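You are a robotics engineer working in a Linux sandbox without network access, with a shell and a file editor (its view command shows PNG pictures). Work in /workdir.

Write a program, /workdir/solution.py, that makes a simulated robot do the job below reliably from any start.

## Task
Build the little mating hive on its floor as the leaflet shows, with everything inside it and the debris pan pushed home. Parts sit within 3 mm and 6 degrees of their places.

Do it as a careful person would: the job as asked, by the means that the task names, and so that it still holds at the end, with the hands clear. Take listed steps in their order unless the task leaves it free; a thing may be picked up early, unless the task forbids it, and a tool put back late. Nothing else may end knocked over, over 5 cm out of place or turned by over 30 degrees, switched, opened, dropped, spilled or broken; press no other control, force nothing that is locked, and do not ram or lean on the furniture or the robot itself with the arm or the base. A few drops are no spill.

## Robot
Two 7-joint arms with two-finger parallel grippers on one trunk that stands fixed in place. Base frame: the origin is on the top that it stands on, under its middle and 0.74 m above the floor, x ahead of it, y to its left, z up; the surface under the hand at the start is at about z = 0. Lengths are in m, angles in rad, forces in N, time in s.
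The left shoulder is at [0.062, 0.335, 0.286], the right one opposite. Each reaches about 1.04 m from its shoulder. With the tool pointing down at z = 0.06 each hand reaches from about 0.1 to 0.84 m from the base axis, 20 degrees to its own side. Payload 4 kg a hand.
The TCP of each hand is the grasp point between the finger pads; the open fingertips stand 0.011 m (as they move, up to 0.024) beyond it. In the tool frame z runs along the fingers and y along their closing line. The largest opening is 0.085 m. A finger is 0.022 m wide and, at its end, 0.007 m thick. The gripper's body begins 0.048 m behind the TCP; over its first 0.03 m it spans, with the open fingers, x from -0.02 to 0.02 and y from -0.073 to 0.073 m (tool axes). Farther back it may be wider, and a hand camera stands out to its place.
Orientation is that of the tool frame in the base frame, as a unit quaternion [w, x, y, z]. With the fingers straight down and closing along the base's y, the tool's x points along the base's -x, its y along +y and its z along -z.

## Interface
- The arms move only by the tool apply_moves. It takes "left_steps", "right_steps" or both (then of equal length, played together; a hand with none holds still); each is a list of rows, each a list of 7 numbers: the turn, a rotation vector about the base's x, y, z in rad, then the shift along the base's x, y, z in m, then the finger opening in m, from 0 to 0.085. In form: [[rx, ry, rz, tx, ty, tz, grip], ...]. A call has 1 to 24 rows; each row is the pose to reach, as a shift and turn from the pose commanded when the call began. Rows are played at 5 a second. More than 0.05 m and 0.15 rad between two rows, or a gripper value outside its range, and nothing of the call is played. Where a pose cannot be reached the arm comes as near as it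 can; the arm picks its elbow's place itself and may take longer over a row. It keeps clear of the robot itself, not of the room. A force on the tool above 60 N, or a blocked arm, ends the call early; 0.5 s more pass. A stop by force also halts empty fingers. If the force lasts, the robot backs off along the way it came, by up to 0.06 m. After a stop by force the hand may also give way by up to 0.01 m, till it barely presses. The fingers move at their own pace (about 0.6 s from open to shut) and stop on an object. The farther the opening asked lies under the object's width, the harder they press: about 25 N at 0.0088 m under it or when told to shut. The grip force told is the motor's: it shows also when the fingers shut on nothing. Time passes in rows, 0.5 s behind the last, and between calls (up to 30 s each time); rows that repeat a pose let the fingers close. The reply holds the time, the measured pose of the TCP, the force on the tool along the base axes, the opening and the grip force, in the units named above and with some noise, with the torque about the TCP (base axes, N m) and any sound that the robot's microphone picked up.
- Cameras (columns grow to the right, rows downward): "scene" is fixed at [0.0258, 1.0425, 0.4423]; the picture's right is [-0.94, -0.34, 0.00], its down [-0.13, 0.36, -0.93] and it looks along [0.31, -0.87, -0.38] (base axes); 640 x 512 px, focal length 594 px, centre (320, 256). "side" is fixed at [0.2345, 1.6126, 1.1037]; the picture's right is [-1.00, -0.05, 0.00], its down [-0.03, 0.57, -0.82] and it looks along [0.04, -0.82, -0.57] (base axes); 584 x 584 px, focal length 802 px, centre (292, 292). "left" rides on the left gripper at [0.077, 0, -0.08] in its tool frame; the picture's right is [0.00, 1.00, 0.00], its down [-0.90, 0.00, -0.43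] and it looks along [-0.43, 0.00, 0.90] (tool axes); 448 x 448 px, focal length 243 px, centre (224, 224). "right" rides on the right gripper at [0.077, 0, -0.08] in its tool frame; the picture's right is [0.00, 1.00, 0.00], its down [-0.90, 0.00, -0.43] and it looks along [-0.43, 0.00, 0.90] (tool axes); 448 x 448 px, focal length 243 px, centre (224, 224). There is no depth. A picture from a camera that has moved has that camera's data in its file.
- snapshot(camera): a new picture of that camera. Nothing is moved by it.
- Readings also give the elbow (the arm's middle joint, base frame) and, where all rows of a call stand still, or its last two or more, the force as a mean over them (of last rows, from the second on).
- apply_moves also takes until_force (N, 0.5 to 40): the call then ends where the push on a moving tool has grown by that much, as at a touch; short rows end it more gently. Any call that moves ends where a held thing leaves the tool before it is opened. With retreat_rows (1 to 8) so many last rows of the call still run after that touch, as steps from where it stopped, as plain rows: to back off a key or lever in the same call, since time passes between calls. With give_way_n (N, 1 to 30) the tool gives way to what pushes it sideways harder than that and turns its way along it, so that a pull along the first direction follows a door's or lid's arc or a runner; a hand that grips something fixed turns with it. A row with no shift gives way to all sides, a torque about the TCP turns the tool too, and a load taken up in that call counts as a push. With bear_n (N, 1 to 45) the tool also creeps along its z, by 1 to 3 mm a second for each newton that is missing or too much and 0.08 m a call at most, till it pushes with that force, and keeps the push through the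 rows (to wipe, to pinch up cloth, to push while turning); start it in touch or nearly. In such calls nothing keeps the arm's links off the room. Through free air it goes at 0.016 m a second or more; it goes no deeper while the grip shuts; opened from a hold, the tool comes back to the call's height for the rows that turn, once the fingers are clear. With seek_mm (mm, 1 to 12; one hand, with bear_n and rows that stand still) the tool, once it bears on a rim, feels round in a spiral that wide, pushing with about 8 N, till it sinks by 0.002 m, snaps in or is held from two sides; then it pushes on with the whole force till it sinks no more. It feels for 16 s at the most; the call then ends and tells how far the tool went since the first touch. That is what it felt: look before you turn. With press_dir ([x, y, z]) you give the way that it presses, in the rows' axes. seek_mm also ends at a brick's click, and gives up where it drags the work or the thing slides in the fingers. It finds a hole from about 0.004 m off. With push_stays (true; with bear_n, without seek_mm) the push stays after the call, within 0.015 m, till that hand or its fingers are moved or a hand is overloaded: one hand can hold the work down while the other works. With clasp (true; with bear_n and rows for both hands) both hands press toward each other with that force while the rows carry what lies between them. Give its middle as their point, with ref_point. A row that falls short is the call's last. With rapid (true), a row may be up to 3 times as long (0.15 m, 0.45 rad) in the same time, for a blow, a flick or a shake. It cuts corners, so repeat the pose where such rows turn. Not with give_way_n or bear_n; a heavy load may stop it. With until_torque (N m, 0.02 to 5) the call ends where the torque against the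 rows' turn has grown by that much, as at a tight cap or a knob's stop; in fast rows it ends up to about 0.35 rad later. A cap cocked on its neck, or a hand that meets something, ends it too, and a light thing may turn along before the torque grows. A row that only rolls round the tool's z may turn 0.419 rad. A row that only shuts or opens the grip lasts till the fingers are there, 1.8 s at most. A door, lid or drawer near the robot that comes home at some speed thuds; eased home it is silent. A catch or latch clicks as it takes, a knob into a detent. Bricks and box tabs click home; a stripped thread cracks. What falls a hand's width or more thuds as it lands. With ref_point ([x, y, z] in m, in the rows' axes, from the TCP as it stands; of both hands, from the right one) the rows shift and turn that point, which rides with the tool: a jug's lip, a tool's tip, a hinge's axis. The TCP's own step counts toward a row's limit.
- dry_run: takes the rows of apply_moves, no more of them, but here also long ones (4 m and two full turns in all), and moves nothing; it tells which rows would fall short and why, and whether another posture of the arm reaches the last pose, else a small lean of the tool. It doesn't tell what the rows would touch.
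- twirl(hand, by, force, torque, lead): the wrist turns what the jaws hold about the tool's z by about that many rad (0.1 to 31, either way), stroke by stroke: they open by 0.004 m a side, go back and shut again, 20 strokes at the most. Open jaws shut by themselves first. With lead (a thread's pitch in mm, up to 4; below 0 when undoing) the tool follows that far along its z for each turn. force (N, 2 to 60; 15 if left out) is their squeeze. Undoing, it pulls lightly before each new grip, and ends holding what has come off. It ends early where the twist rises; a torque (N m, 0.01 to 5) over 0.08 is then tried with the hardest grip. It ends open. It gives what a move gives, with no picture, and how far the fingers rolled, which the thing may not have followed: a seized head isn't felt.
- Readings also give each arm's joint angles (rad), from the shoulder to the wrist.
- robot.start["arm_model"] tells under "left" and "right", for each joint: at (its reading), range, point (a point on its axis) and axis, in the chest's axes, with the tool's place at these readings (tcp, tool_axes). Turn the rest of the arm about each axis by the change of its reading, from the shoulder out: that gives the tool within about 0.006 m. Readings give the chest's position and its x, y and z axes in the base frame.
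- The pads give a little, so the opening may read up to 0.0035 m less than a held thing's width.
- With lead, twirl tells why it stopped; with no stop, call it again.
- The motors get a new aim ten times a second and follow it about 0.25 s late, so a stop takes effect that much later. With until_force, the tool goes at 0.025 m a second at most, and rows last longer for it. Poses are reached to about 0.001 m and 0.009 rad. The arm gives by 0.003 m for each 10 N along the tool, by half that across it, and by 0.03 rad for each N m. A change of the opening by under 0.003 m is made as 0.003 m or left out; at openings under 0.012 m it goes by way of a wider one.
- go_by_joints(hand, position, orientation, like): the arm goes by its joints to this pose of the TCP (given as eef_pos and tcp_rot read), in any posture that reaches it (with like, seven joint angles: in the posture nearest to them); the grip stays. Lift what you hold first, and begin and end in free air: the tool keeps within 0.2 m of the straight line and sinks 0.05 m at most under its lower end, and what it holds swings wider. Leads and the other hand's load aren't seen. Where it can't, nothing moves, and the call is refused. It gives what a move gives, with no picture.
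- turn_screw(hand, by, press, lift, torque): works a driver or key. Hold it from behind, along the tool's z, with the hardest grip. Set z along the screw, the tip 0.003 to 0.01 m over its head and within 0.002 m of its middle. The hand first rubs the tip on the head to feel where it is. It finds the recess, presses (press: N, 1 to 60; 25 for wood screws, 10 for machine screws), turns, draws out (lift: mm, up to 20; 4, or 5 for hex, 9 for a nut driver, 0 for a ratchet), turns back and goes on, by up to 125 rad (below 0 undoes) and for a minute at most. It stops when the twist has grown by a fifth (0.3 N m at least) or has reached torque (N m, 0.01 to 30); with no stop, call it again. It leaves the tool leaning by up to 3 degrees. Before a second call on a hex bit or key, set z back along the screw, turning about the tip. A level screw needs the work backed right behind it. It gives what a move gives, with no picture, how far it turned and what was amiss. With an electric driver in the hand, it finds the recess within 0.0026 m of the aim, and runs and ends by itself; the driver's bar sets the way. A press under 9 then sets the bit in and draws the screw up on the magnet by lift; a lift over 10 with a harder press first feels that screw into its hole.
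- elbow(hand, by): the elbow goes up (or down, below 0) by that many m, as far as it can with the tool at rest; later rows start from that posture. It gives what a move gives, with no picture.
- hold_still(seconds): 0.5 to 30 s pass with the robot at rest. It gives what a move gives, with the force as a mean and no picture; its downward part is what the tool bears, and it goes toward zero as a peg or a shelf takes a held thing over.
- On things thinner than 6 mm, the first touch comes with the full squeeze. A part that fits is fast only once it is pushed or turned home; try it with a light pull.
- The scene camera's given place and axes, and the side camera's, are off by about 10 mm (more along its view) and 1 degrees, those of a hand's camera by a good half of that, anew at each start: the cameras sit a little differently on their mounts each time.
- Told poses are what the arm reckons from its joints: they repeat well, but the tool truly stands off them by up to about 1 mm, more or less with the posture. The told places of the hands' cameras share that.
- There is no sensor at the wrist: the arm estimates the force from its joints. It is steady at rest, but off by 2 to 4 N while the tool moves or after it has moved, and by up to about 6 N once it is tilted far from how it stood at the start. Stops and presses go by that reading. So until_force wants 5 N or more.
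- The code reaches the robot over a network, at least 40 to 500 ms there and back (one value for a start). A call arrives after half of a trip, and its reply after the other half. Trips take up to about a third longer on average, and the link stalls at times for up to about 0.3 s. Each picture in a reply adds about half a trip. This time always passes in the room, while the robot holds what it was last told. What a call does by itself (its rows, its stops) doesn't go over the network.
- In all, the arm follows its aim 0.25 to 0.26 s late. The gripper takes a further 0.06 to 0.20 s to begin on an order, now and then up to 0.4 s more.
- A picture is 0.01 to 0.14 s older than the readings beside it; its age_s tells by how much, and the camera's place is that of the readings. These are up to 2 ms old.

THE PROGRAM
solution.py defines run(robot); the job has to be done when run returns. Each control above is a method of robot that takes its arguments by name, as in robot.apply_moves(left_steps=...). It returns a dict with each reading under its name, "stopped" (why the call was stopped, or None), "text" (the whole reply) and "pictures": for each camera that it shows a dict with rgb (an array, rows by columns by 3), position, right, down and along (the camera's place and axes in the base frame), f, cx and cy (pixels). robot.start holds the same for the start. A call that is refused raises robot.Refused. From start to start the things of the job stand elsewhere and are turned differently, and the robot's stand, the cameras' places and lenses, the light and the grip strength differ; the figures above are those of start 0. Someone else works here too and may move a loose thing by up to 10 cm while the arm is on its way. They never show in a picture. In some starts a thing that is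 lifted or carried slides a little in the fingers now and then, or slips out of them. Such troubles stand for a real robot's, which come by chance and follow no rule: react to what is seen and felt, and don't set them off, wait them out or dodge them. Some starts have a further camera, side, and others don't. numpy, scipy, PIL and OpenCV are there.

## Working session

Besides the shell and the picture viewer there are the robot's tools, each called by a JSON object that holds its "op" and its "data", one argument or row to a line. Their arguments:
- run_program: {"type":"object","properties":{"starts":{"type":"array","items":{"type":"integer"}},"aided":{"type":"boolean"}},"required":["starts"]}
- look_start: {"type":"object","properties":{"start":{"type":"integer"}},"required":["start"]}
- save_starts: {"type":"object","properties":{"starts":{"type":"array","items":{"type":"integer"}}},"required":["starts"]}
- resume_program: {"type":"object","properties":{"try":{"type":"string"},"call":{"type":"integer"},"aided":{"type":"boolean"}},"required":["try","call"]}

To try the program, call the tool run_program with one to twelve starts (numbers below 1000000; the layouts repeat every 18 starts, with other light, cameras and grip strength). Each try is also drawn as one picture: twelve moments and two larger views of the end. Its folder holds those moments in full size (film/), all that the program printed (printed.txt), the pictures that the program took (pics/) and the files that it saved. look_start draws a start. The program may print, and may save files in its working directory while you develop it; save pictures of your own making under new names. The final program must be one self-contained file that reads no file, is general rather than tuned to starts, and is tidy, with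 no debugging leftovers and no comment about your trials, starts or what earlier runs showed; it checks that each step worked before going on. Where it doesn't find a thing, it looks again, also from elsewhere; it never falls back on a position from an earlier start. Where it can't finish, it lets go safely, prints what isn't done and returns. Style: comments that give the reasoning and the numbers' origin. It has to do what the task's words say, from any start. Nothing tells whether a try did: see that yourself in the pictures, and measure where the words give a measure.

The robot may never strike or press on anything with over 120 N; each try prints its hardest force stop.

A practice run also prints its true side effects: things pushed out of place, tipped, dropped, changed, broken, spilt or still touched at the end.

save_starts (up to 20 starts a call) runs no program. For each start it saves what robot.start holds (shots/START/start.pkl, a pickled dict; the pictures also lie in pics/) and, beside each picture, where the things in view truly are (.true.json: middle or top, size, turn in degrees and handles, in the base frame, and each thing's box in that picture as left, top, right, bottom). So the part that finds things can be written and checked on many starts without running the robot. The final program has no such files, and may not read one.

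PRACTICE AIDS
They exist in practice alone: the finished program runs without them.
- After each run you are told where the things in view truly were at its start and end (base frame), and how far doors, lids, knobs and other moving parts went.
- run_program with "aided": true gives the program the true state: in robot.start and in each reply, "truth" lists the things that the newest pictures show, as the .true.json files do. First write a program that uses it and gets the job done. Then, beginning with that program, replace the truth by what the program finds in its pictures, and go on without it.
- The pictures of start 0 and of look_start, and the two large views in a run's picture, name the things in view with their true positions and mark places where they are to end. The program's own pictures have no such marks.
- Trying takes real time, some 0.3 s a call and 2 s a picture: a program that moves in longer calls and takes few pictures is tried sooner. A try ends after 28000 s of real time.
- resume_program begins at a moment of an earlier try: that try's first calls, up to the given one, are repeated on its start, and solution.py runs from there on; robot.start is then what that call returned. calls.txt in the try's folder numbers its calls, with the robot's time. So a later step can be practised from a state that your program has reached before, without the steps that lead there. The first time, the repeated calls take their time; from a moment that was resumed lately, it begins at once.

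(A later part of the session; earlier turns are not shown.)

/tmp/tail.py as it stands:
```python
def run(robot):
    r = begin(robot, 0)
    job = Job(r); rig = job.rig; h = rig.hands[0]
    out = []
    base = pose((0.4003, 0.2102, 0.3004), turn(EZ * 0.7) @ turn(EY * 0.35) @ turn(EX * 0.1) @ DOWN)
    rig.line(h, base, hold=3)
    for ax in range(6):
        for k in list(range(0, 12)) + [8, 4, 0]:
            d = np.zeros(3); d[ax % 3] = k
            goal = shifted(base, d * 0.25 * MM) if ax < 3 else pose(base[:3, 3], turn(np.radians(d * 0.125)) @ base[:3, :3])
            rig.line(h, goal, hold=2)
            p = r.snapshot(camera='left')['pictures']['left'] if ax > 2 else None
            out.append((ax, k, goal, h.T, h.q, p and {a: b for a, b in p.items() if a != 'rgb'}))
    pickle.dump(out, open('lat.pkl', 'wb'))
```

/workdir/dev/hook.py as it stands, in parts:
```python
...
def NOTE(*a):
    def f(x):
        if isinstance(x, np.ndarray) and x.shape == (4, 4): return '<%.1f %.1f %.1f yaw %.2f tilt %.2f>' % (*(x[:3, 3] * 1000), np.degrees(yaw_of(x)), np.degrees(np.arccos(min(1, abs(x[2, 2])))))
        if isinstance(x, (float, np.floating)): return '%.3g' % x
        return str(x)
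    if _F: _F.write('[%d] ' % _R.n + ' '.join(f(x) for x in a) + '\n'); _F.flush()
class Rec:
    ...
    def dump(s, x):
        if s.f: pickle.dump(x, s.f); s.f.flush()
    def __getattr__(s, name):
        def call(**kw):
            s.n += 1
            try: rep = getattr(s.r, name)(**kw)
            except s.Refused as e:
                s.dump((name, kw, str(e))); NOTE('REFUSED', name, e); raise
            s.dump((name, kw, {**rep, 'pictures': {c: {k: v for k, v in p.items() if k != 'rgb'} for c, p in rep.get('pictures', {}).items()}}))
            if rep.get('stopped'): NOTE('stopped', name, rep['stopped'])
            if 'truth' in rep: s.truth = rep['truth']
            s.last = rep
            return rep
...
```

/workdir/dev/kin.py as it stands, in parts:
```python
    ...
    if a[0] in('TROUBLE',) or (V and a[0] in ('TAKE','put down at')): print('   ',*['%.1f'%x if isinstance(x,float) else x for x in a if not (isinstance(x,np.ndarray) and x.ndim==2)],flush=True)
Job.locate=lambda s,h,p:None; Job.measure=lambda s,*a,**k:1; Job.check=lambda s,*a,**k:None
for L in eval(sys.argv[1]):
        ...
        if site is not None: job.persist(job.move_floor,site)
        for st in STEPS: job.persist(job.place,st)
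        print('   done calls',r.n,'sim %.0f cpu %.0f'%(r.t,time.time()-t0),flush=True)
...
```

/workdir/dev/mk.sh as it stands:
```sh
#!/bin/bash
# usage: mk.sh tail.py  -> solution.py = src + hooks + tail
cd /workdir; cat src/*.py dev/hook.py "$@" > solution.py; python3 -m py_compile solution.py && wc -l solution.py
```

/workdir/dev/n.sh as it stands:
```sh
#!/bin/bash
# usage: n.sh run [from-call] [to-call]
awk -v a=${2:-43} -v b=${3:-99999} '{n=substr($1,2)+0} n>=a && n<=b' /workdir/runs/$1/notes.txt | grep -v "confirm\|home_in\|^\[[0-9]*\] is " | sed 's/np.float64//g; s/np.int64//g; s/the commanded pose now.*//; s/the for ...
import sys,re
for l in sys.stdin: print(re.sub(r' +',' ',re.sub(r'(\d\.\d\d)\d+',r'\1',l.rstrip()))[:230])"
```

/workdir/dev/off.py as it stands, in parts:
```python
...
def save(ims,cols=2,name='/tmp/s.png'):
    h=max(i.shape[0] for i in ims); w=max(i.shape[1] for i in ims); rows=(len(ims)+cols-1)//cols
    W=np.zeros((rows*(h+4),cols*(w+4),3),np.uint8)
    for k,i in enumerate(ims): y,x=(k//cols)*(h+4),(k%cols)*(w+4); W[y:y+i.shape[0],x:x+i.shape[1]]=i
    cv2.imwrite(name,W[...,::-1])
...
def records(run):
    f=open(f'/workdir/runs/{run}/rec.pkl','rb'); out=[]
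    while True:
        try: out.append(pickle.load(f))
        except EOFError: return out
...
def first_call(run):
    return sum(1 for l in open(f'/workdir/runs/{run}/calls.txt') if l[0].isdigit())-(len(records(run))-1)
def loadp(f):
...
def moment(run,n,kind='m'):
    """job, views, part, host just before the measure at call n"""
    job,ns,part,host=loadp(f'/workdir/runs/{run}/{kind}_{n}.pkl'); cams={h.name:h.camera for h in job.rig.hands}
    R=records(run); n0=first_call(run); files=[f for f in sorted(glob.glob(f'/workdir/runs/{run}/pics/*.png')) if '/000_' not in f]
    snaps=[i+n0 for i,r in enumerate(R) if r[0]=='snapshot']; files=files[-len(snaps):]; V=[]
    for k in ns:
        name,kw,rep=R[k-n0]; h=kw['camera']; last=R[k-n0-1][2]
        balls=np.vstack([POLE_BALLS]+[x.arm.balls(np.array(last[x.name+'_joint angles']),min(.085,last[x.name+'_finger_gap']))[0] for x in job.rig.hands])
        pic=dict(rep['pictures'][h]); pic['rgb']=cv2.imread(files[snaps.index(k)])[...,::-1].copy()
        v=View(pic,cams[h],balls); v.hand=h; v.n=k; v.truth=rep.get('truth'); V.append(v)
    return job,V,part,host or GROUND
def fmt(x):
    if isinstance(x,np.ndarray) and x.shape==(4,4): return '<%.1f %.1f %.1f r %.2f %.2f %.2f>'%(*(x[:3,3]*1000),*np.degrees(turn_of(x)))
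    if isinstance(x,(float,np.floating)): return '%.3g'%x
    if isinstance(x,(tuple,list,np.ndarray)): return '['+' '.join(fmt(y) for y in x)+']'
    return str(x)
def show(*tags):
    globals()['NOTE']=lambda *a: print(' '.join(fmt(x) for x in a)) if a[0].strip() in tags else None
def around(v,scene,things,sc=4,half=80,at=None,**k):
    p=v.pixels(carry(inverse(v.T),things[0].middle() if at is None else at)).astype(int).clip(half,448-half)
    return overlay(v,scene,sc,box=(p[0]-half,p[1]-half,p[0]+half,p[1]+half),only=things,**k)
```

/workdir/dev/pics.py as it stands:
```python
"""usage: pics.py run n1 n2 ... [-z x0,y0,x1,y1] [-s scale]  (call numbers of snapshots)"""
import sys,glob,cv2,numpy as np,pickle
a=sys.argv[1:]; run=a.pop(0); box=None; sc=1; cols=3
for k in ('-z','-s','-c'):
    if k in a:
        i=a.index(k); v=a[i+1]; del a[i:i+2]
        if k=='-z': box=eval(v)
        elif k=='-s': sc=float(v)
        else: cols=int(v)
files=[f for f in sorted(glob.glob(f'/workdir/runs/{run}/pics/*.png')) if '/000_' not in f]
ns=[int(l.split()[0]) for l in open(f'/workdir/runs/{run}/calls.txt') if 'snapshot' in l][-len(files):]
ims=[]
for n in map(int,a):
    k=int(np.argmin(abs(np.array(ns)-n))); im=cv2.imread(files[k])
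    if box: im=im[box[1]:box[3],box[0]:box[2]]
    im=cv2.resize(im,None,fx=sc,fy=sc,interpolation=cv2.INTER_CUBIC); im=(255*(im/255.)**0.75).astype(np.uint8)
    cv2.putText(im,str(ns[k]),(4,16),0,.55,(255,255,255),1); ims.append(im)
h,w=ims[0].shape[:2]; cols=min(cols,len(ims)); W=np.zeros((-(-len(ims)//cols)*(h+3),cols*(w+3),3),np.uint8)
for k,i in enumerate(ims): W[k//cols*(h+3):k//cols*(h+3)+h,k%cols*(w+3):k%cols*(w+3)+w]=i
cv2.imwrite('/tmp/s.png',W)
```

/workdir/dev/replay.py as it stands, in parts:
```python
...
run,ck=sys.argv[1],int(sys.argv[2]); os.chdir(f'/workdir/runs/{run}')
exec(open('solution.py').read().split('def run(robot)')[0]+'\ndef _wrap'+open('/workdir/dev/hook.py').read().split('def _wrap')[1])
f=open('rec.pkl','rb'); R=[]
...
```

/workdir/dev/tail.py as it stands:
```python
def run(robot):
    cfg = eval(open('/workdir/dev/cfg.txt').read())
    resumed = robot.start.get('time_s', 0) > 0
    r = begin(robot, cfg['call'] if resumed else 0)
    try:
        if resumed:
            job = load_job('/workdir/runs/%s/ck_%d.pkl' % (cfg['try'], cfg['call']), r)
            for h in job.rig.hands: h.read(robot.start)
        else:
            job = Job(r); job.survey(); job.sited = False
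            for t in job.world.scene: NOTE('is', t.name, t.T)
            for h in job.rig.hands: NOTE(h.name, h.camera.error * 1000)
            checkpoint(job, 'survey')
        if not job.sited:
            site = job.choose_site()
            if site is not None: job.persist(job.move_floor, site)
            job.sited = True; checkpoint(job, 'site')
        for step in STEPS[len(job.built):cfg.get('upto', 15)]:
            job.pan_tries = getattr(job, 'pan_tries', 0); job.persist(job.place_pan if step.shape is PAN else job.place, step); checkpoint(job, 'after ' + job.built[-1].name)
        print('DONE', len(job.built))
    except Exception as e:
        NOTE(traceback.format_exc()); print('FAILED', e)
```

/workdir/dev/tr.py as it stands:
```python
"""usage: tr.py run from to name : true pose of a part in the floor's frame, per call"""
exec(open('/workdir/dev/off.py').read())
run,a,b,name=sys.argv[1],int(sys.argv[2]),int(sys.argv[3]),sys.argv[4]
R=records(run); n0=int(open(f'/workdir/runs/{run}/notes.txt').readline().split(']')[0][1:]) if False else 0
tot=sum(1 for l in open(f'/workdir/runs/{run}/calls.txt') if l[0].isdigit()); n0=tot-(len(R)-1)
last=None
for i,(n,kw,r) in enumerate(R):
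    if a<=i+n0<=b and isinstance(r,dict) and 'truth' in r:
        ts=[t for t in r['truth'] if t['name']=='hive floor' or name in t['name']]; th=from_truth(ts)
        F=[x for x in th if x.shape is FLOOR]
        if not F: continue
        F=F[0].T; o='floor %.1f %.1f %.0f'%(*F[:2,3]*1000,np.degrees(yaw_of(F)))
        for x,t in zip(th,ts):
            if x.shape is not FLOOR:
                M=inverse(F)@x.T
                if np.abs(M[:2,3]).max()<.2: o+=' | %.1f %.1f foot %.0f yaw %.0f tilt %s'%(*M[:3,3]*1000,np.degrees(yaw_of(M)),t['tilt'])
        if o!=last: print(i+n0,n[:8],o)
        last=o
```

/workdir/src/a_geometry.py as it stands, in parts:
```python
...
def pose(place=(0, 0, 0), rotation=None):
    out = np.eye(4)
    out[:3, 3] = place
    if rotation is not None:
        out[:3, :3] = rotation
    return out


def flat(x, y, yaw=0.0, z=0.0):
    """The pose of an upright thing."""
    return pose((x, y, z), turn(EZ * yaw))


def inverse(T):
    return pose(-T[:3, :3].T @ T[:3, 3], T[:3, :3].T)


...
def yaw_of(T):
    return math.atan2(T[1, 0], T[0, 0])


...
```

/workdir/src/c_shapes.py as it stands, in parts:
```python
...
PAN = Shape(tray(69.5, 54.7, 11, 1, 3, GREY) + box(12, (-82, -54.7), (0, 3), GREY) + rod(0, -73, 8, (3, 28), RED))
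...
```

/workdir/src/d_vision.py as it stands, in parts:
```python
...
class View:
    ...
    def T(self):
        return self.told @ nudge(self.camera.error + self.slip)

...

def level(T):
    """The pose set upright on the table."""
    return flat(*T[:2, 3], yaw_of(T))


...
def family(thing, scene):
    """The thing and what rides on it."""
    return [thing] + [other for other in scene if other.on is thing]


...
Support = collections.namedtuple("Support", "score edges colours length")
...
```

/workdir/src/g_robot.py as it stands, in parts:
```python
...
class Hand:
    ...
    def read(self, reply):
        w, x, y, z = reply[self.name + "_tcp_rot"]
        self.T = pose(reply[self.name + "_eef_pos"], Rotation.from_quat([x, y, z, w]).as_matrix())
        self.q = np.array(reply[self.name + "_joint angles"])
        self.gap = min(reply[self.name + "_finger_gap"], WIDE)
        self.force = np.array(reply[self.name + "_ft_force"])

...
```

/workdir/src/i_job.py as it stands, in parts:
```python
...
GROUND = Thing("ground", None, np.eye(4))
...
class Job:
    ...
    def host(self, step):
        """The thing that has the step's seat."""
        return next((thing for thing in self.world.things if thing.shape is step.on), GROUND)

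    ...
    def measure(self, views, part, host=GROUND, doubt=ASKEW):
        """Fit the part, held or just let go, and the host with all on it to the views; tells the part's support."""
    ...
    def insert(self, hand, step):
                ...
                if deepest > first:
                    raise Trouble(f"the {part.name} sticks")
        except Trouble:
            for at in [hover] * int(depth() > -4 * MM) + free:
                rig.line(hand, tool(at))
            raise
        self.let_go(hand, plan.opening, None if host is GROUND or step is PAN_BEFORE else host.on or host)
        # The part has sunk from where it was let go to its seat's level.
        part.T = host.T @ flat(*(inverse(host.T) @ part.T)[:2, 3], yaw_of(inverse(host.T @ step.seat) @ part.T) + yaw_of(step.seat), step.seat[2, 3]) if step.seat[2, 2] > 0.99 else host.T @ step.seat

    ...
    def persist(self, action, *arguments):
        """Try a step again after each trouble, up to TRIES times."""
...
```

```bash
cd /workdir && python3 - <<'E'
p='src/i_job.py'; s=open(p).read()
a=s.index("        part.T = host.T @ flat(*(inverse"); b=s.index('\n',a)
s=s[:a]+"        part.T = level(part.T, host.T @ step.seat)"+s[b:]
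open(p,'w').write(s)
p='src/d_vision.py'; s=open(p).read()
s=s.replace('''def level(T):
    """The pose set upright on the table."""
    return flat(*T[:2, 3], yaw_of(T))''','''def level(T, rest=np.eye(4)):
    """The pose with the height and tilt of a resting pose; by default, upright on the table."""
    return flat(*T[:2, 3], yaw_of(T @ inverse(rest)), rest[2, 3]) @ pose(rotation=rest[:3, :3])''')
open(p,'w').write(s)
p='dev/kin.py'; s=open(p).read()
s=s.replace("Job.locate=lambda s,h,p:None; Job.measure=lambda s,*a,**k:1; Job.check=lambda s,*a,**k:None","Job.locate=lambda s,h,p:None; Job.measure=lambda s,*a,**k:Support(1,1,1,999); Job.pictures=lambda s,h:[]")
s=s.replace("job.persist(job.place,st)","job.persist(job.place_pan if st.shape is PAN else job.place,st)")
open(p,'w').write(s)
E
(python3 dev/kin.py "range(0,18,2)" > /tmp/k0.txt 2>&1 &  python3 dev/kin.py "range(1,18,2)" > /tmp/k1.txt 2>&1 & sleep 400; cat /tmp/k0.txt /tmp/k1.txt)
```

```text
== 0
    TROUBLE the candy has to be taken afresh
   done calls 378 sim 744 cpu 282
== 2
   done calls 367 sim 776 cpu 71
== 4
== 1
   done calls 338 sim 710 cpu 100
== 3
    TROUBLE no hand can bring the queen cell to its place
    TROUBLE no hand can bring the queen cell to its place
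    TROUBLE no hand can bring the queen cell to its place
    TROUBLE no hand can bring the queen cell to its place
    TROUBLE no hand can bring the queen cell to its place
    TROUBLE no hand can bring the queen cell to its place
   GAVE UP no hand can bring the queen cell to its place
== 5
   done calls 342 sim 714 cpu 103
== 7
    TROUBLE no free route for the right arm
    TROUBLE no free route for the right arm
    TROUBLE no free route for the right arm
    TROUBLE no free route for the right arm
    TROUBLE no free route for the right arm
    TROUBLE no free route for the right arm
   GAVE UP no free route for the right arm
== 9
```

```bash
cd /workdir && echo "{'upto':15}" > dev/cfg.txt && dev/mk.sh dev/tail.py; sleep 300; cat /tmp/k0.txt /tmp/k1.txt | uniq
```

```text
2385 solution.py
== 0
    TROUBLE the candy has to be taken afresh
   done calls 378 sim 744 cpu 282
== 2
   done calls 367 sim 776 cpu 71
== 4
    TROUBLE the entrance block has to be taken afresh
   done calls 354 sim 711 cpu 78
== 6
   done calls 363 sim 721 cpu 57
== 8
   done calls 355 sim 681 cpu 52
== 10
    TROUBLE no hand can bring the queen cell to its place
   GAVE UP no hand can bring the queen cell to its place
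== 12
== 1
   done calls 338 sim 710 cpu 100
== 3
    TROUBLE no hand can bring the queen cell to its place
   GAVE UP no hand can bring the queen cell to its place
== 5
   done calls 342 sim 714 cpu 103
== 7
    TROUBLE no free route for the right arm
   GAVE UP no free route for the right arm
== 9
    TROUBLE the entrance block has to be taken afresh
   done calls 359 sim 775 cpu 95
== 11
    TROUBLE no free route for the left arm
   GAVE UP no free route for the left arm
== 13
   done calls 348 sim 681 cpu 58
== 15
```

{"op": "run_program", "data": {
  "starts": [1,4,17],
  "aided": true
}}

```text
start 1: the program ran to its end; ended at 1646 s after 906 calls; force stops 0; side effects: none; picture: runs/019_start1/film.png
truly, at the start (base frame, m): hive floor middle [0.243, 0.09, 0.067], turned 87.0 degrees; debris pan middle [0.448, 0.322, 0.014], turned -95.0 degrees; notched side wall middle [0.264, 0.388, 0.058], turned -94.0 degrees; notched side wall middle [0.308, 0.385, 0.058], turned -94.0 degrees; entrance wall middle [0.176, 0.394, 0.058], turned -94.0 degrees; end wall middle [0.22, 0.391, 0.058], turned -94.0 degrees; wax frame middle [0.231, -0.194, 0.051], turned -97.0 degrees; wax frame middle [0.237, -0.148, 0.051], turned -97.0 degrees; wax frame middle [0.243, -0.103, 0.051], turned -97.0 degrees; queen excluder middle [0.226, -0.24, 0.057], turned -97.0 degrees; feeder middle [0.404, -0.157, 0.04], turned -4.0 degrees; bee candy middle [0.026, -0.139, 0.017], turned 146.0 degrees; crown board middle [0.417, 0.634, 0.011], turned 85.0 degrees; queen cell middle [0.395, 0.429, 0.022], turned 115.0 degrees; entrance block middle [0.205, 0.581, 0.012], turned -60.0 degrees; hive roof middle [0.53, -0.422, 0.029], turned -108.0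 degrees
truly, at the end (base frame, m): hive floor middle [0.242, 0.09, 0.067], turned 87.0 degrees; debris pan middle [0.265, 0.106, 0.018], turned 87.0 degrees; notched side wall middle [0.185, 0.109, 0.076], turned 87.0 degrees; notched side wall middle [0.301, 0.103, 0.076], turned 87.0 degrees; entrance wall middle [0.237, 0.009, 0.076], turned 177.0 degrees; end wall middle [0.248, 0.204, 0.076], turned 177.0 degrees; wax frame middle [0.232, -0.191, 0.051], turned -96.0 degrees; wax frame middle [0.237, -0.146, 0.051], turned -96.0 degrees; wax frame middle [0.25, -0.1, 0.051], turned -96.0 degrees; queen excluder middle [0.244, 0.13, 0.076], turned 87.0 degrees; feeder middle [0.245, 0.165, 0.066], turned -93.0 degrees; bee candy middle [0.246, 0.164, 0.047], turned -92.0 degrees; crown board middle [0.417, 0.634, 0.011], turned 85.0 degrees; queen cell middle [0.395, 0.429, 0.022], turned 115.0 degrees; entrance block middle [0.237, -0.004, 0.043], turned 87.0 degrees; hive roof middle [0.53, -0.422, 0.029], turned -108.0 degrees
FAILED the frame has to be taken afresh

start 4: the program ran to its end; ended at 1226 s after 531 calls; force stops 0; side effects: none; picture: runs/019_start4/film.png
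truly, at the start (base frame, m): hive floor middle [0.475, 0.086, 0.067], turned -13.0 degrees; debris pan middle [0.614, -0.123, 0.014], turned 120.0 degrees; notched side wall middle [0.732, 0.179, 0.058], turned 179.0 degrees; notched side wall middle [0.732, 0.135, 0.058], turned 179.0 degrees; entrance wall middle [0.734, 0.267, 0.058], turned 179.0 degrees; end wall middle [0.733, 0.223, 0.058], turned 179.0 degrees; wax frame middle [0.145, 0.164, 0.051], turned 175.0 degrees; wax frame middle [0.191, 0.16, 0.051], turned 175.0 degrees; wax frame middle [0.237, 0.156, 0.051], turned 175.0 degrees; queen excluder middle [0.1, 0.168, 0.057], turned 175.0 degrees; feeder middle [0.348, -0.08, 0.04], turned -159.0 degrees; bee candy middle [-0.049, 0.165, 0.017], turned 115.0 degrees; crown board middle [0.903, -0.041, 0.011], turned 88.0 degrees; queen cell middle [0.514, 0.323, 0.022], turned 69.0 degrees; entrance block middle [0.933, 0.242, 0.012], turned 38.0 degrees; hive roof middle [0.013, -0.189, 0.029], turned 2.0 degrees
truly, at the end (base frame, m): hive floor middle [0.475, 0.086, 0.067], turned -13.0 degrees; debris pan middle [0.486, 0.06, 0.018], turned -13.0 degrees; notched side wall middle [0.478, 0.026, 0.076], turned -13.0 degrees; notched side wall middle [0.504, 0.139, 0.076], turned -13.0 degrees; entrance wall middle [0.396, 0.105, 0.076], turned 77.0 degrees; end wall middle [0.586, 0.06, 0.076], turned -103.0 degrees; wax frame middle [0.145, 0.164, 0.051], turned 175.0 degrees; wax frame middle [0.191, 0.16, 0.051], turned 175.0 degrees; wax frame middle [0.237, 0.156, 0.051], turned 175.0 degrees; queen excluder middle [0.514, 0.078, 0.076], turned 167.0 degrees; feeder middle [0.548, 0.069, 0.066], turned 167.0 degrees; bee candy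 middle [0.552, 0.071, 0.047], turned 167.0 degrees; crown board middle [0.903, -0.041, 0.011], turned 88.0 degrees; queen cell middle [0.514, 0.323, 0.022], turned 69.0 degrees; entrance block middle [0.302, -0.1, 0.012], turned -91.0 degrees; hive roof middle [0.013, -0.189, 0.029], turned 2.0 degrees
FAILED the entrance block has moved

start 17: the program ran to its end; ended at 426 s after 174 calls; force stops 0; side effects: none; picture: runs/019_start17/film.png
truly, at the start (base frame, m): hive floor middle [0.253, 0.039, 0.067], turned 72.0 degrees; debris pan middle [0.491, 0.179, 0.014], turned 172.0 degrees; notched side wall middle [0.276, 0.292, 0.058], turned -89.0 degrees; notched side wall middle [0.32, 0.293, 0.058], turned -89.0 degrees; entrance wall middle [0.188, 0.291, 0.058], turned -89.0 degrees; end wall middle [0.232, 0.292, 0.058], turned -89.0 degrees; wax frame middle [0.296, -0.261, 0.051], turned -89.0 degrees; wax frame middle [0.295, -0.215, 0.051], turned -89.0 degrees; wax frame middle [0.294, -0.169, 0.051], turned -89.0 degrees; queen excluder middle [0.296, -0.307, 0.057], turned -89.0 degrees; feeder middle [0.113, -0.487, 0.04], turned -133.0 degrees; bee candy middle [0.217, -0.549, 0.017], turned -34.0 degrees; crown board middle [0.491, 0.392, 0.011], turned 91.0 degrees; queen cell middle [0.333, 0.519, 0.022], turned -154.0 degrees; entrance block middle [0.186, 0.52, 0.012], turned 24.0 degrees; hive roof middle [0.468, -0.509, 0.029], turned -106.0 degrees
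truly, at the end (base frame, m): hive floor middle [0.25, 0.04, 0.067], turned 72.0 degrees; debris pan middle [0.276, 0.049, 0.018], turned 72.0 degrees; notched side wall middle [0.276, 0.292, 0.058], turned -89.0 degrees; notched side wall middle [0.32, 0.293, 0.058], turned -89.0 degrees; entrance wall middle [0.188, 0.291, 0.058], turned -89.0 degrees; end wall middle [0.232, 0.292, 0.058], turned -89.0 degrees; wax frame middle [0.296, -0.261, 0.051], turned -89.0 degrees; wax frame middle [0.295, -0.215, 0.051], turned -89.0 degrees; wax frame middle [0.294, -0.169, 0.051], turned -89.0 degrees; queen excluder middle [0.296, -0.307, 0.057], turned -89.0 degrees; feeder middle [0.029, -0.459, 0.04], turned -134.0 degrees; bee candy middle [0.217, -0.549, 0.017], turned -34.0 degrees; crown board middle [0.491, 0.392, 0.011], turned 91.0 degrees; queen cell middle [0.333, 0.519, 0.022], turned -154.0 degrees; entrance block middle [0.186, 0.52, 0.012], turned 24.0 degrees; hive roof middle [0.468, -0.509, 0.029], turned -106.0 degrees
FAILED the feeder has moved
```

```bash
cd /workdir && pkill -f kin.py; cat /tmp/k0.txt /tmp/k1.txt | uniq | tail -22 | grep -A3 "== 1[2-7]"; cat > dev/s.sh <<'E'
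#!/bin/bash
# short notes: s.sh run [from] [to]
/workdir/dev/n.sh "$@" | grep -v "measure\|witness\|racked\|gap \|stopped apply" | cut -c1-170
E
chmod +x dev/s.sh; dev/s.sh 019_start1 | head -150
```

```text
== 13
   done calls 348 sim 681 cpu 58
== 15
   done calls 363 sim 756 cpu 269
== 17
   done calls 342 sim 703 cpu 148
[43] left [ 1.73 -0.41 1.69 -4.30 0.15 -0.20]
[43] right [ 7.47 -1.40 8.74 -2.52 -0.22 -6.58]
[43] CHECKPOINT survey cpu 53 wall 236
[43] site here <242.3 106.5 0.5 yaw 87.00 tilt 0.12> 7.23 1478
[43] CHECKPOINT site cpu 68 wall 251
[43] TAKE debris pan left lean 0 [ 0. -73. 37.92] [0. 1. 0.] open 40 cost 0.14
[57] lifted 2.31 0.22
[68] seated -0.77 <-0.1 -130.0 0.4 yaw 0.15 tilt 0.38> [-1.9 1.2 2.3]
[73] TAKE debris pan right lean 0 [ 0. -73. 37.92] [-0. -1. -0.] open 40 cost 0.03
[91] pan gripped <0.2 -129.9 1.3 yaw 0.17 tilt 0.18>
[99] lined up <0.3 -125.6 6.4 yaw 0.16 tilt 0.13>
[107] PUSH right [ 0. -96. 30.94] 1.87e-05
[125] CHECK debris pan 3.11 1.78
[125] TROUBLE the debris pan sits 3.1 mm and 2 degrees off its place
[125] PUSH right [ 0. -96. 30.94] 1.82e-05
[140] CHECK debris pan 2.68 1.52
[140] CHECKPOINT after debris pan cpu 79 wall 512
[140] TAKE feeder right lean 0 [ 0. 0. 74.24] [-1. -0. -0.] open 69 cost 0.14
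[154] lifted 0.49 0.27
[168] lined up 0 <57.9 -0.0 34.3 yaw -0.03 tilt 0.20>
[171] entered False 3.78 [0.8 1.7 3.8]
[176] CHECK feeder 1.84 1.21
[176] CHECKPOINT after feeder cpu 106 wall 655
[176] TAKE candy left lean 0 [ 0. 0. 47.92] [1. 0. 0.] open 56 cost 1.08
[192] lifted 1.56 1.44
[198] wide 0.61 0.59 ((0.00), 0.00)
[211] lined up 0 <-0.1 -0.0 83.8 yaw 179.99 tilt 0.02>
[216] entered False 5.06 [-1.4 -0.4 -1.1]
[218] seated 22.1 <-0.0 -0.1 57.8 yaw 179.99 tilt 0.17> [-1.4 -0.9 -0.9]
[225] CHECK candy 2.52 1.85
[225] CHECKPOINT after candy cpu 115 wall 771
[225] TAKE end wall right lean 12 [ 27.53 0. 107.61] [0. 1. 0.] open 32 cost 2.18
[242] lifted 1.55 3.94
[250] wide 0.37 0.39 ((0.00), 0.00)
[256] wide 0.38 0.44 ((0.00), 0.00)
[260] lined up 0 <98.0 0.1 130.1 yaw 89.96 tilt 0.09>
[265] wide 0.40 0.47 ((0.00), 0.00)
[265] entered True 1.4 [-0.5 1.3 0.2]
[273] wide 0.37 0.36 ((0.00), 0.00)
[280] lined up 1 <97.3 0.5 130.0 yaw 90.00 tilt 0.25>
[285] wide 0.39 0.47 ((0.00), 0.00)
[285] entered False 6.06 [-0.7 0.1 1. ]
[287] seated 99.8 <98.0 0.3 26.1 yaw 90.24 tilt 0.32> [-1.2 0.9 1.9]
[294] CHECK end wall 0.25 0.41
[294] CHECKPOINT after end wall cpu 140 wall 987
[294] TAKE entrance wall right lean 12 [ 1.66 0. 98.81] [0. 1. 0.] open 32 cost 2.35
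[312] lifted 0.24 0.07
[333] lined up 0 <-98.1 0.0 129.8 yaw 89.77 tilt 0.05>
[338] entered False 5.53 [-0.7 0.5 0. ]
[340] seated 99.5 <-98.1 0.1 26.4 yaw 89.76 tilt 0.15> [-0.3 -0.3 6.4]
[347] CHECK entrance wall 0.94 0.71
[347] CHECKPOINT after entrance wall cpu 150 wall 1123
[347] TAKE side wall left lean 12 [-2.07 0. 94.77] [0. 1. 0.] open 32 cost 1.01
[358] TROUBLE the side wall didn't come up
[362] TAKE side wall left lean 12 [-2.07 0. 94.77] [0. 1. 0.] open 32 cost 1.36
[376] lifted 0.86 0.25
[398] lined up 0 <-0.3 58.3 129.4 yaw 0.01 tilt 0.26>
[403] entered False 6.12 [-1.4 0.9 1.1]
[405] seated 100 <-0.3 58.4 25.5 yaw 0.20 tilt 0.11> [-0.3 -0.3 4.7]
[412] CHECK side wall 0.86 0.26
[412] CHECKPOINT after side wall cpu 164 wall 1310
[412] TAKE side wall left lean 0 [ 0. 0. 94.99] [0. 1. 0.] open 32 cost 0.77
[426] lifted 7.56 0.94
[432] TROUBLE the side wall met something on its way
[454] lined up 0 <-0.0 -58.2 129.9 yaw 0.11 tilt 0.08>
[459] entered False 5.65 [0.3 0.4 0.1]
[461] seated 99.8 <-0.2 -58.5 26.1 yaw 0.08 tilt 0.14> [-2.2 -0.4 3.7]
[468] CHECK side wall 0.44 0.14
[468] CHECKPOINT after side wall cpu 174 wall 1467
[468] TAKE excluder left lean 0 [ 0. 0. 109.96] [1. 0. 0.] open 30 cost 0.27
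[484] lifted 1.53 1.77
[487] REFUSED go_by_joints it found no way there; nothing moved
[506] lined up 0 <24.6 -0.6 40.2 yaw -0.36 tilt 0.43>
[511] entered False 4.93 [-0.4 0.4 0.6]
[512] seated 9.61 <24.1 -0.9 26.0 yaw 0.21 tilt 0.37> [-1. 1.3 4.1]
[519] CHECK excluder 1.03 0.41
[519] CHECKPOINT after excluder cpu 186 wall 1605
[519] TAKE entrance block left lean 12 [-10.48 0. 31.06] [0. 1. 0.] open 74 cost 1.98
[533] lifted 2.54 0.84
[555] lined up 0 <-111.1 0.1 33.9 yaw 0.05 tilt 0.36>
[560] entered True 0.06 [ 0.9 -0.6 0.9]
[572] lined up 1 <-111.2 -0.3 33.6 yaw -0.03 tilt 0.19>
[575] entered True 2.07 [-3.6 0.2 2.4]
[580] CHECK entrance block 2.46 0.15
[580] CHECKPOINT after entrance block cpu 232 wall 1835
[580] TAKE frame left lean 0 [ 0. 0. 102.85] [-1. -0. -0.] open 42 cost 1.92
[594] lifted 0.82 0.45
[615] lined up 0 <-69.7 1.5 34.3 yaw 0.18 tilt 0.40>
[620] entered True -1.58 [-0.3 -1. 1.3]
[632] lined up 1 <-69.6 1.2 33.8 yaw 0.64 tilt 0.44>
[635] entered True -1.7 [-2. 0.2 1.1]
[645] lined up 2 <-69.4 0.1 33.4 yaw 0.56 tilt 0.20>
[648] entered True -0.98 [-0.3 1.8 1.5]
[655] lined up 3 <-68.5 0.0 34.3 yaw 0.27 tilt 0.25>
[658] entered False 5.96 [0.5 1.2 1.5]
[660] seated 21.1 <-69.2 1.5 8.5 yaw 0.25 tilt 0.37> [-1.8 1.1 6.3]
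[665] TROUBLE the frame has to be taken afresh
[665] TAKE frame left lean 0 [ 0. 0. 102.85] [-1. -0. -0.] open 42 cost 1.92
[679] lifted 0.49 0.64
[698] lined up 0 <-69.2 2.7 34.2 yaw 0.42 tilt 1.22>
[703] entered False 5.6 [-1.2 -0.7 1.6]
[705] seated 19.9 <-69.5 2.8 9.9 yaw 0.46 tilt 0.99> [-1.1 0.6 6.7]
[711] seated 20.5 <-69.9 2.4 8.8 yaw 0.12 tilt 0.58> [-1.9 -1.9 1.3]
[716] TROUBLE the frame has to be taken afresh
[716] TAKE frame left lean 0 [ 0. 0. 102.85] [-1. -0. -0.] open 42 cost 1.92
[730] lifted 1.03 0.50
[749] lined up 0 <-69.2 4.0 34.0 yaw 0.56 tilt 1.01>
[754] entered False 5.41 [-0.4 -0.5 0.4]
[756] seated 20.3 <-68.9 4.4 9.4 yaw 0.51 tilt 0.74> [ 0. -0.6 5.2]
[761] TROUBLE the frame has to be taken afresh
[761] TAKE frame left lean 0 [ 0. 0. 102.85] [-1. -0. -0.] open 42 cost 1.92
[775] lifted 0.81 0.69
[794] lined up 0 <-69.0 7.5 33.5 yaw 0.47 tilt 1.19>
[799] entered False 5.59 [-1.7 -0.3 2. ]
[801] seated 19.6 <-69.3 5.9 10.1 yaw 0.53 tilt 0.76> [-1. 0.2 5.6]
[807] seated 20.1 <-69.7 6.0 9.7 yaw 0.49 tilt 0.86> [-1. 0.7 1.6]
[812] TROUBLE the frame has to be taken afresh
[812] TAKE frame left lean 0 [ 0. 0. 102.85] [-1. -0. -0.] open 42 cost 1.92
[826] lifted 0.48 0.29
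[845] lined up 0 <-69.4 7.5 34.4 yaw 0.64 tilt 0.98>
[850] entered False 5.76 [-2.6 -0.1 0.2]
[852] seated 19.7 <-68.9 7.7 10.1 yaw 0.72 tilt 0.62> [-0.3 0.3 6.4]
[861] TROUBLE the frame has to be taken afresh
[861] TAKE frame left lean 0 [ 0. 0. 102.85] [-1. -0. -0.] open 42 cost 1.92
[875] lifted 1.23 0.77
[894] lined up 0 <-68.6 9.5 34.4 yaw 0.76 tilt 1.24>
[899] entered False 5.64 [-1.3 0. 1.2]
[901] seated 20.2 <-68.8 9.6 9.7 yaw 0.61 tilt 0.85> [-0.6 -0.2 6.9]
[906] TROUBLE the frame has to be taken afresh
[906] Traceback (most recent call last):
```

View /workdir/runs/019_start1/film.png

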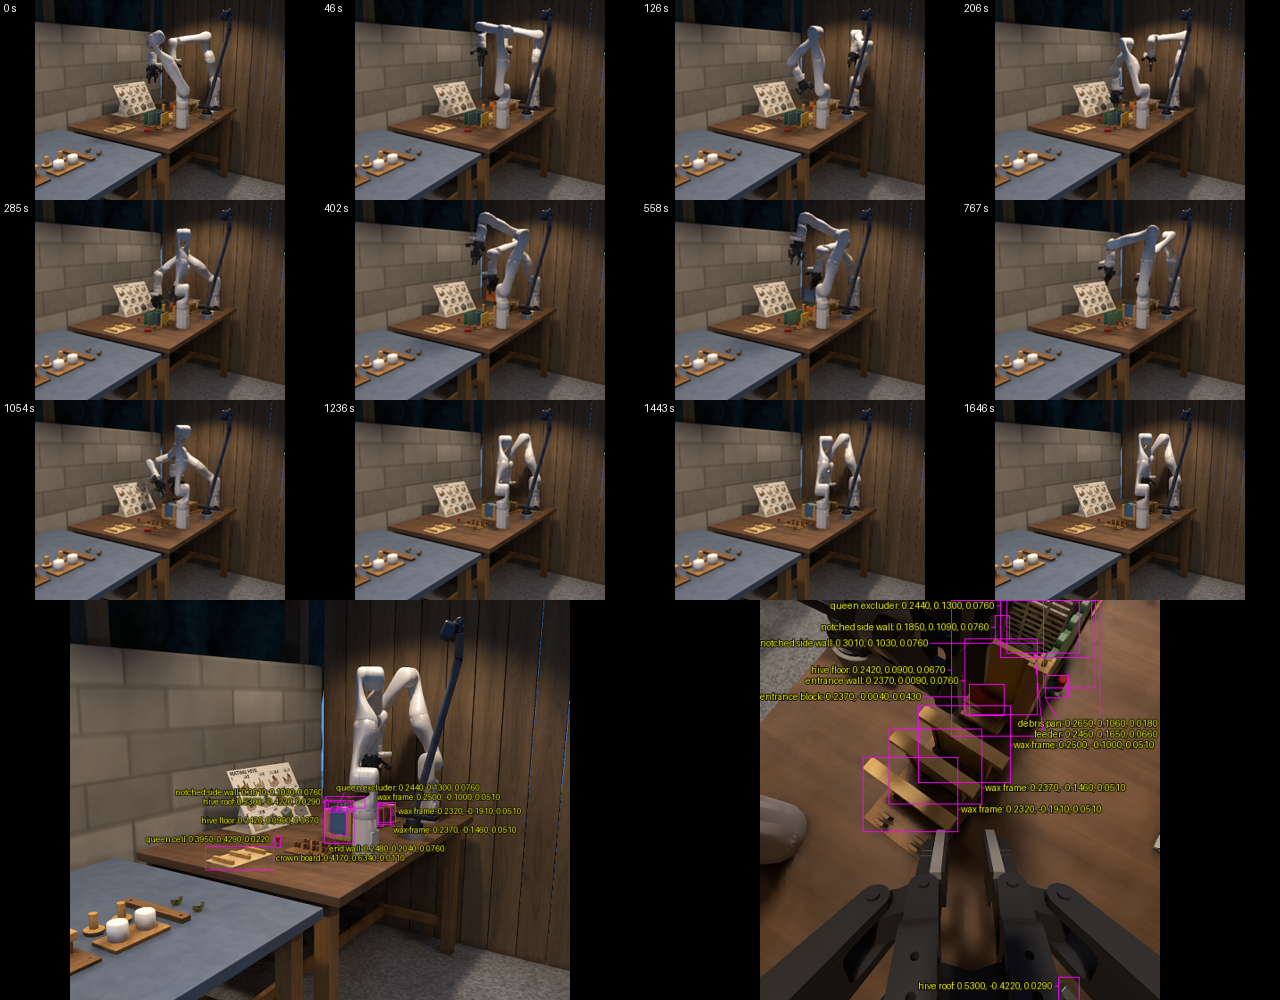

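```bash
cd /workdir && python3 dev/tr.py 019_start1 519 582 block; dev/n.sh 019_start1 519 580; python3 dev/pics.py 019_start1 557 559 577 579 -c 2 -s 2
```

```text
519 go_by_jo floor 242.9 106.5 87
536 go_by_jo floor 242.9 106.5 87 | -123.5 -22.6 foot 213 yaw -0 tilt 1
537 go_by_jo floor 242.9 106.5 87 | -133.7 -0.1 foot 108 yaw -0 tilt 1
544 apply_mo floor 242.9 106.5 87 | -137.7 0.7 foot 109 yaw -0 tilt 0
545 apply_mo floor 242.9 106.5 87 | -136.7 0.7 foot 65 yaw -0 tilt 0
546 apply_mo floor 242.9 106.5 87 | -116.7 0.8 foot 38 yaw -0 tilt 0
551 apply_mo floor 242.9 106.5 87 | -116.7 0.8 foot 38 yaw -0 tilt 2
552 apply_mo floor 242.9 106.5 87 | -116.6 -0.2 foot 38 yaw -0 tilt 2
554 apply_mo floor 242.9 106.5 87 | -116.7 0.8 foot 38 yaw -0 tilt 2
555 apply_mo floor 242.9 106.5 87 | -116.7 0.8 foot 32 yaw -0 tilt 2
560 apply_mo floor 242.9 106.5 87 | -113.6 -0.1 foot 36 yaw -0 tilt 4
561 hold_sti floor 242.9 106.5 87 | -113.7 0.9 foot 36 yaw -0 tilt 4
565 apply_mo floor 242.9 106.5 87 | -113.7 0.9 foot 36 yaw -0 tilt 3
566 apply_mo floor 242.9 106.5 87 | -113.7 0.9 foot 36 yaw -0 tilt 2
567 apply_mo floor 242.9 106.5 87 | -113.6 -0.1 foot 36 yaw -0 tilt 2
569 apply_mo floor 242.9 106.5 87 | -113.7 0.9 foot 37 yaw -0 tilt 3
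570 apply_mo floor 242.9 106.5 87 | -113.6 -0.1 foot 37 yaw -0 tilt 2
571 apply_mo floor 242.9 106.5 87 | -113.6 -0.1 foot 36 yaw -0 tilt 2
572 apply_mo floor 242.9 106.5 87 | -113.7 0.9 foot 32 yaw -0 tilt 2
575 apply_mo floor 242.9 106.5 87 | -110.6 0.1 foot 30 yaw -0 tilt 13
[519] measure excluder <24.7 -0.3 26.6 yaw 0.23 tilt 0.34> in hand [0.53 0.53 0.61 ] base [0.07 0.49 0.01 ] [ 0.90 0.90 0.98 736. ] [ 0.70 0.73 0.55 9674. ] [(0.96), (0.84)]
[519] CHECK excluder 1.03 0.41
[519] CHECKPOINT after excluder cpu 186 wall 1605
[519] TAKE entrance block left lean 12 [-10.48 0. 31.06] [0. 1. 0.] open 74 cost 1.98
[529] gap 50.1 of 50
[533] measure entrance block <206.5 577.5 148.3 yaw -60.12 tilt 0.89> in hand [-1.98 0.00 1.98 ] base [0. 0. 0.] [ 0.87 0.87 0.99 130. ] [0. 0. 0. 0.] [(0.87)]
[533] lifted 2.54 0.84
[540] witness [-209.11 -191.50 184.64 ]
[544] measure entrance block <-128.0 -0.3 103.6 yaw -0.08 tilt 1.20> in hand [-2.80 -0.12 2.86] base [-0.13 0.54 0.07] [ 0.58 0.78 0.34 202. ] [ 0.50 0.70 0.31 6178. ] [(0.89), (0.1)]
[551] measure entrance block <-112.1 0.3 33.4 yaw 0.00 tilt 2.19> in hand [1.03 0.04 0.33 ] base [0.07 0.10 0.03] [ 0.65 0.65 0.86 182. ] [ 0.43 0.66 0.25 4352. ] [(0.68), (0.37)]
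[555] lined up 0 <-111.1 0.1 33.9 yaw 0.05 tilt 0.36>
[556] stopped apply_moves stopped in row 10 (left hand): force;
[560] measure entrance block <-114.7 -0.0 29.7 yaw 0.16 tilt 1.76> in hand [ 2.81 0.05 -2.70 ] base [ 0.02 0.09 -0.01] [ 0.68 0.68 0.86 126. ] [ 0.48 0.71 0.27 4254. ] [(0.71), (0.2)]
[560] entered True 0.06 [ 0.9 -0.6 0.9]
[565] witness None
[565] measure entrance block <-111.1 0.2 34.2 yaw -0.03 tilt 1.60> in hand [-0.20 0.12 -0.27 ] base [ 0.16 -0.05 0.00] [ 0.66 0.66 0.85 154. ] [ 0.46 0.68 0.27 4388. ] [(0.69), (0.37)]
[572] lined up 1 <-111.2 -0.3 33.6 yaw -0.03 tilt 0.19>
[573] stopped apply_moves stopped in row 7 (left hand): force;
[575] measure entrance block <-108.7 -0.3 27.9 yaw -0.12 tilt 0.11> in hand [-1.40 -0.12 2.59] base [-0.85 -0.96 -0.16] [ 0.65 0.65 0.87 134. ] [ 0.29 0.68 0.03 456. ] [(0.66)]
[575] entered True 2.07 [-3.6 0.2 2.4]
[580] measure entrance block <-108.8 -0.4 27.1 yaw 0.05 tilt 0.15> in hand [-0.14 -0.07 1.09] base [ 0.01 -0.08 -0.08] [ 0.44 0.44 0.92 180. ] [ 0.38 0.74 0.11 2702. ] [(0.44)]
[580] CHECK entrance block 2.46 0.15
[580] CHECKPOINT after entrance block cpu 232 wall 1835
[580] TAKE frame left lean 0 [ 0. 0. 102.85] [-1. -0. -0.] open 42 cost 1.92
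```

```bash
cd /workdir && cat > dev/mo.py <<'E'
"""usage: mo.py run n [kind] [half] [scale]: redo the measure at call n, overlay"""
exec(open('/workdir/dev/off.py').read())
show('measure','wide')
run,ims=sys.argv[1],[]
half=int(sys.argv[3]) if len(sys.argv)>3 else 70; sc=int(sys.argv[4]) if len(sys.argv)>4 else 4
for n in eval('['+sys.argv[2]+']'):
    job,V,part,host=moment(run,n); W=job.world
    try: job.measure(V,part,host)
    except Trouble as e: print(e)
    print('slips',[fmt(v.slip*1000) for v in V])
    ims+=[around(v,W.scene,[part]+([t for t in family(host.on or host,W.scene) if t is not part] if host is not GROUND else []),sc,half) for v in V]
save(ims,min(len(ims),3 if half*sc<300 else 2))
E
python3 dev/mo.py 019_start1 533,544,551
```

```text
Traceback (most recent call last):
  File "/workdir/dev/mo.py", line 7, in <module>
    job,V,part,host=moment(run,n); W=job.world
                    ~~~~~~^^^^^^^
  File "<string>", line 137, in moment
KeyError: 'camera'
```

```bash
cd /workdir && sed -n '1,3p;485,490p' runs/019_start1/calls.txt | cut -c1-150; tail -2 runs/019_start1/calls.txt | cut -c1-100; python3 -c "
exec(open('/workdir/dev/off.py').read()); print(first_call('019_start1'), len(records('019_start1')))"; ls runs/019_start1/pics | tail -3; du -sh runs; df -h /workdir | tail -1
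```

```text
1 1.8 s apply_moves
2 3.4 s apply_moves
3 5.0 s go_by_joints
485 1001.2 s go_by_joints
486 1010.1 s go_by_joints
487 1013.4 s go_by_joints
488 1016.0 s go_by_joints
489 1017.1 s hold_still
490 1017.2 s snapshot
904 1646.1 s hold_still
905 1646.2 s snapshot
-1 907
953_right.png
960_left.json
960_left.png
618M	runs
/dev/vda        252G  2.9G   79G   4% /
```

```bash
cd /workdir && python3 - <<'E'
p='dev/hook.py'; s=open(p).read()
s=s.replace("s.dump((name, kw, str(e))); NOTE('REFUSED', name, e); raise","s.n -= 1; NOTE('REFUSED', name, e, kw if name == 'go_by_joints' else ''); raise")
open(p,'w').write(s)
p='dev/off.py'; s=open(p).read()
s=s.replace("-(len(records(run))-1)","-(sum(isinstance(r[2],dict) for r in records(run))-1)")
open(p,'w').write(s)
p='dev/tr.py'; s=open(p).read()
s=s.replace("n0=tot-(len(R)-1)","n0=first_call(run)")
open(p,'w').write(s)
E
python3 dev/mo.py 019_start1 533,544,551
```

```text
measure entrance block <206.5 577.5 148.3 r -0.45 -0.82 -60.12> in hand [-1.99 0.00576 1.98] base [0 0 0] [0.874 0.874 0.992 130] [0 0 0 0] [0.87]
slips ['[-0.00022 0.0103 0.0391 -0.0163 -0.0187 -0.0999]']
measure entrance block <-128.0 -0.3 103.6 r 0.07 1.19 -0.08> in hand [-2.8 -0.125 2.86] base [-0.133 0.543 0.0793] [0.58 0.782 0.342 202] [0.503 0.7 0.318 6.18e+03] [0.89 0.1]
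slips ['[-1.21 -0.558 0.683 -0.365 0.24 0.576]', '[-4.72 -2.91 0.305 -0.863 0.889 1.18]']
measure entrance block <-112.1 0.3 33.4 r -0.11 2.19 0.01> in hand [1.03 0.0422 0.33] base [0.0759 0.107 0.0353] [0.652 0.652 0.862 182] [0.437 0.664 0.257 4.35e+03] [0.68 0.37]
slips ['[-0.222 -0.478 0.875 -0.245 0.136 1.02]', '[-4.2 -3.11 0.277 -0.827 0.929 0.983]']
```

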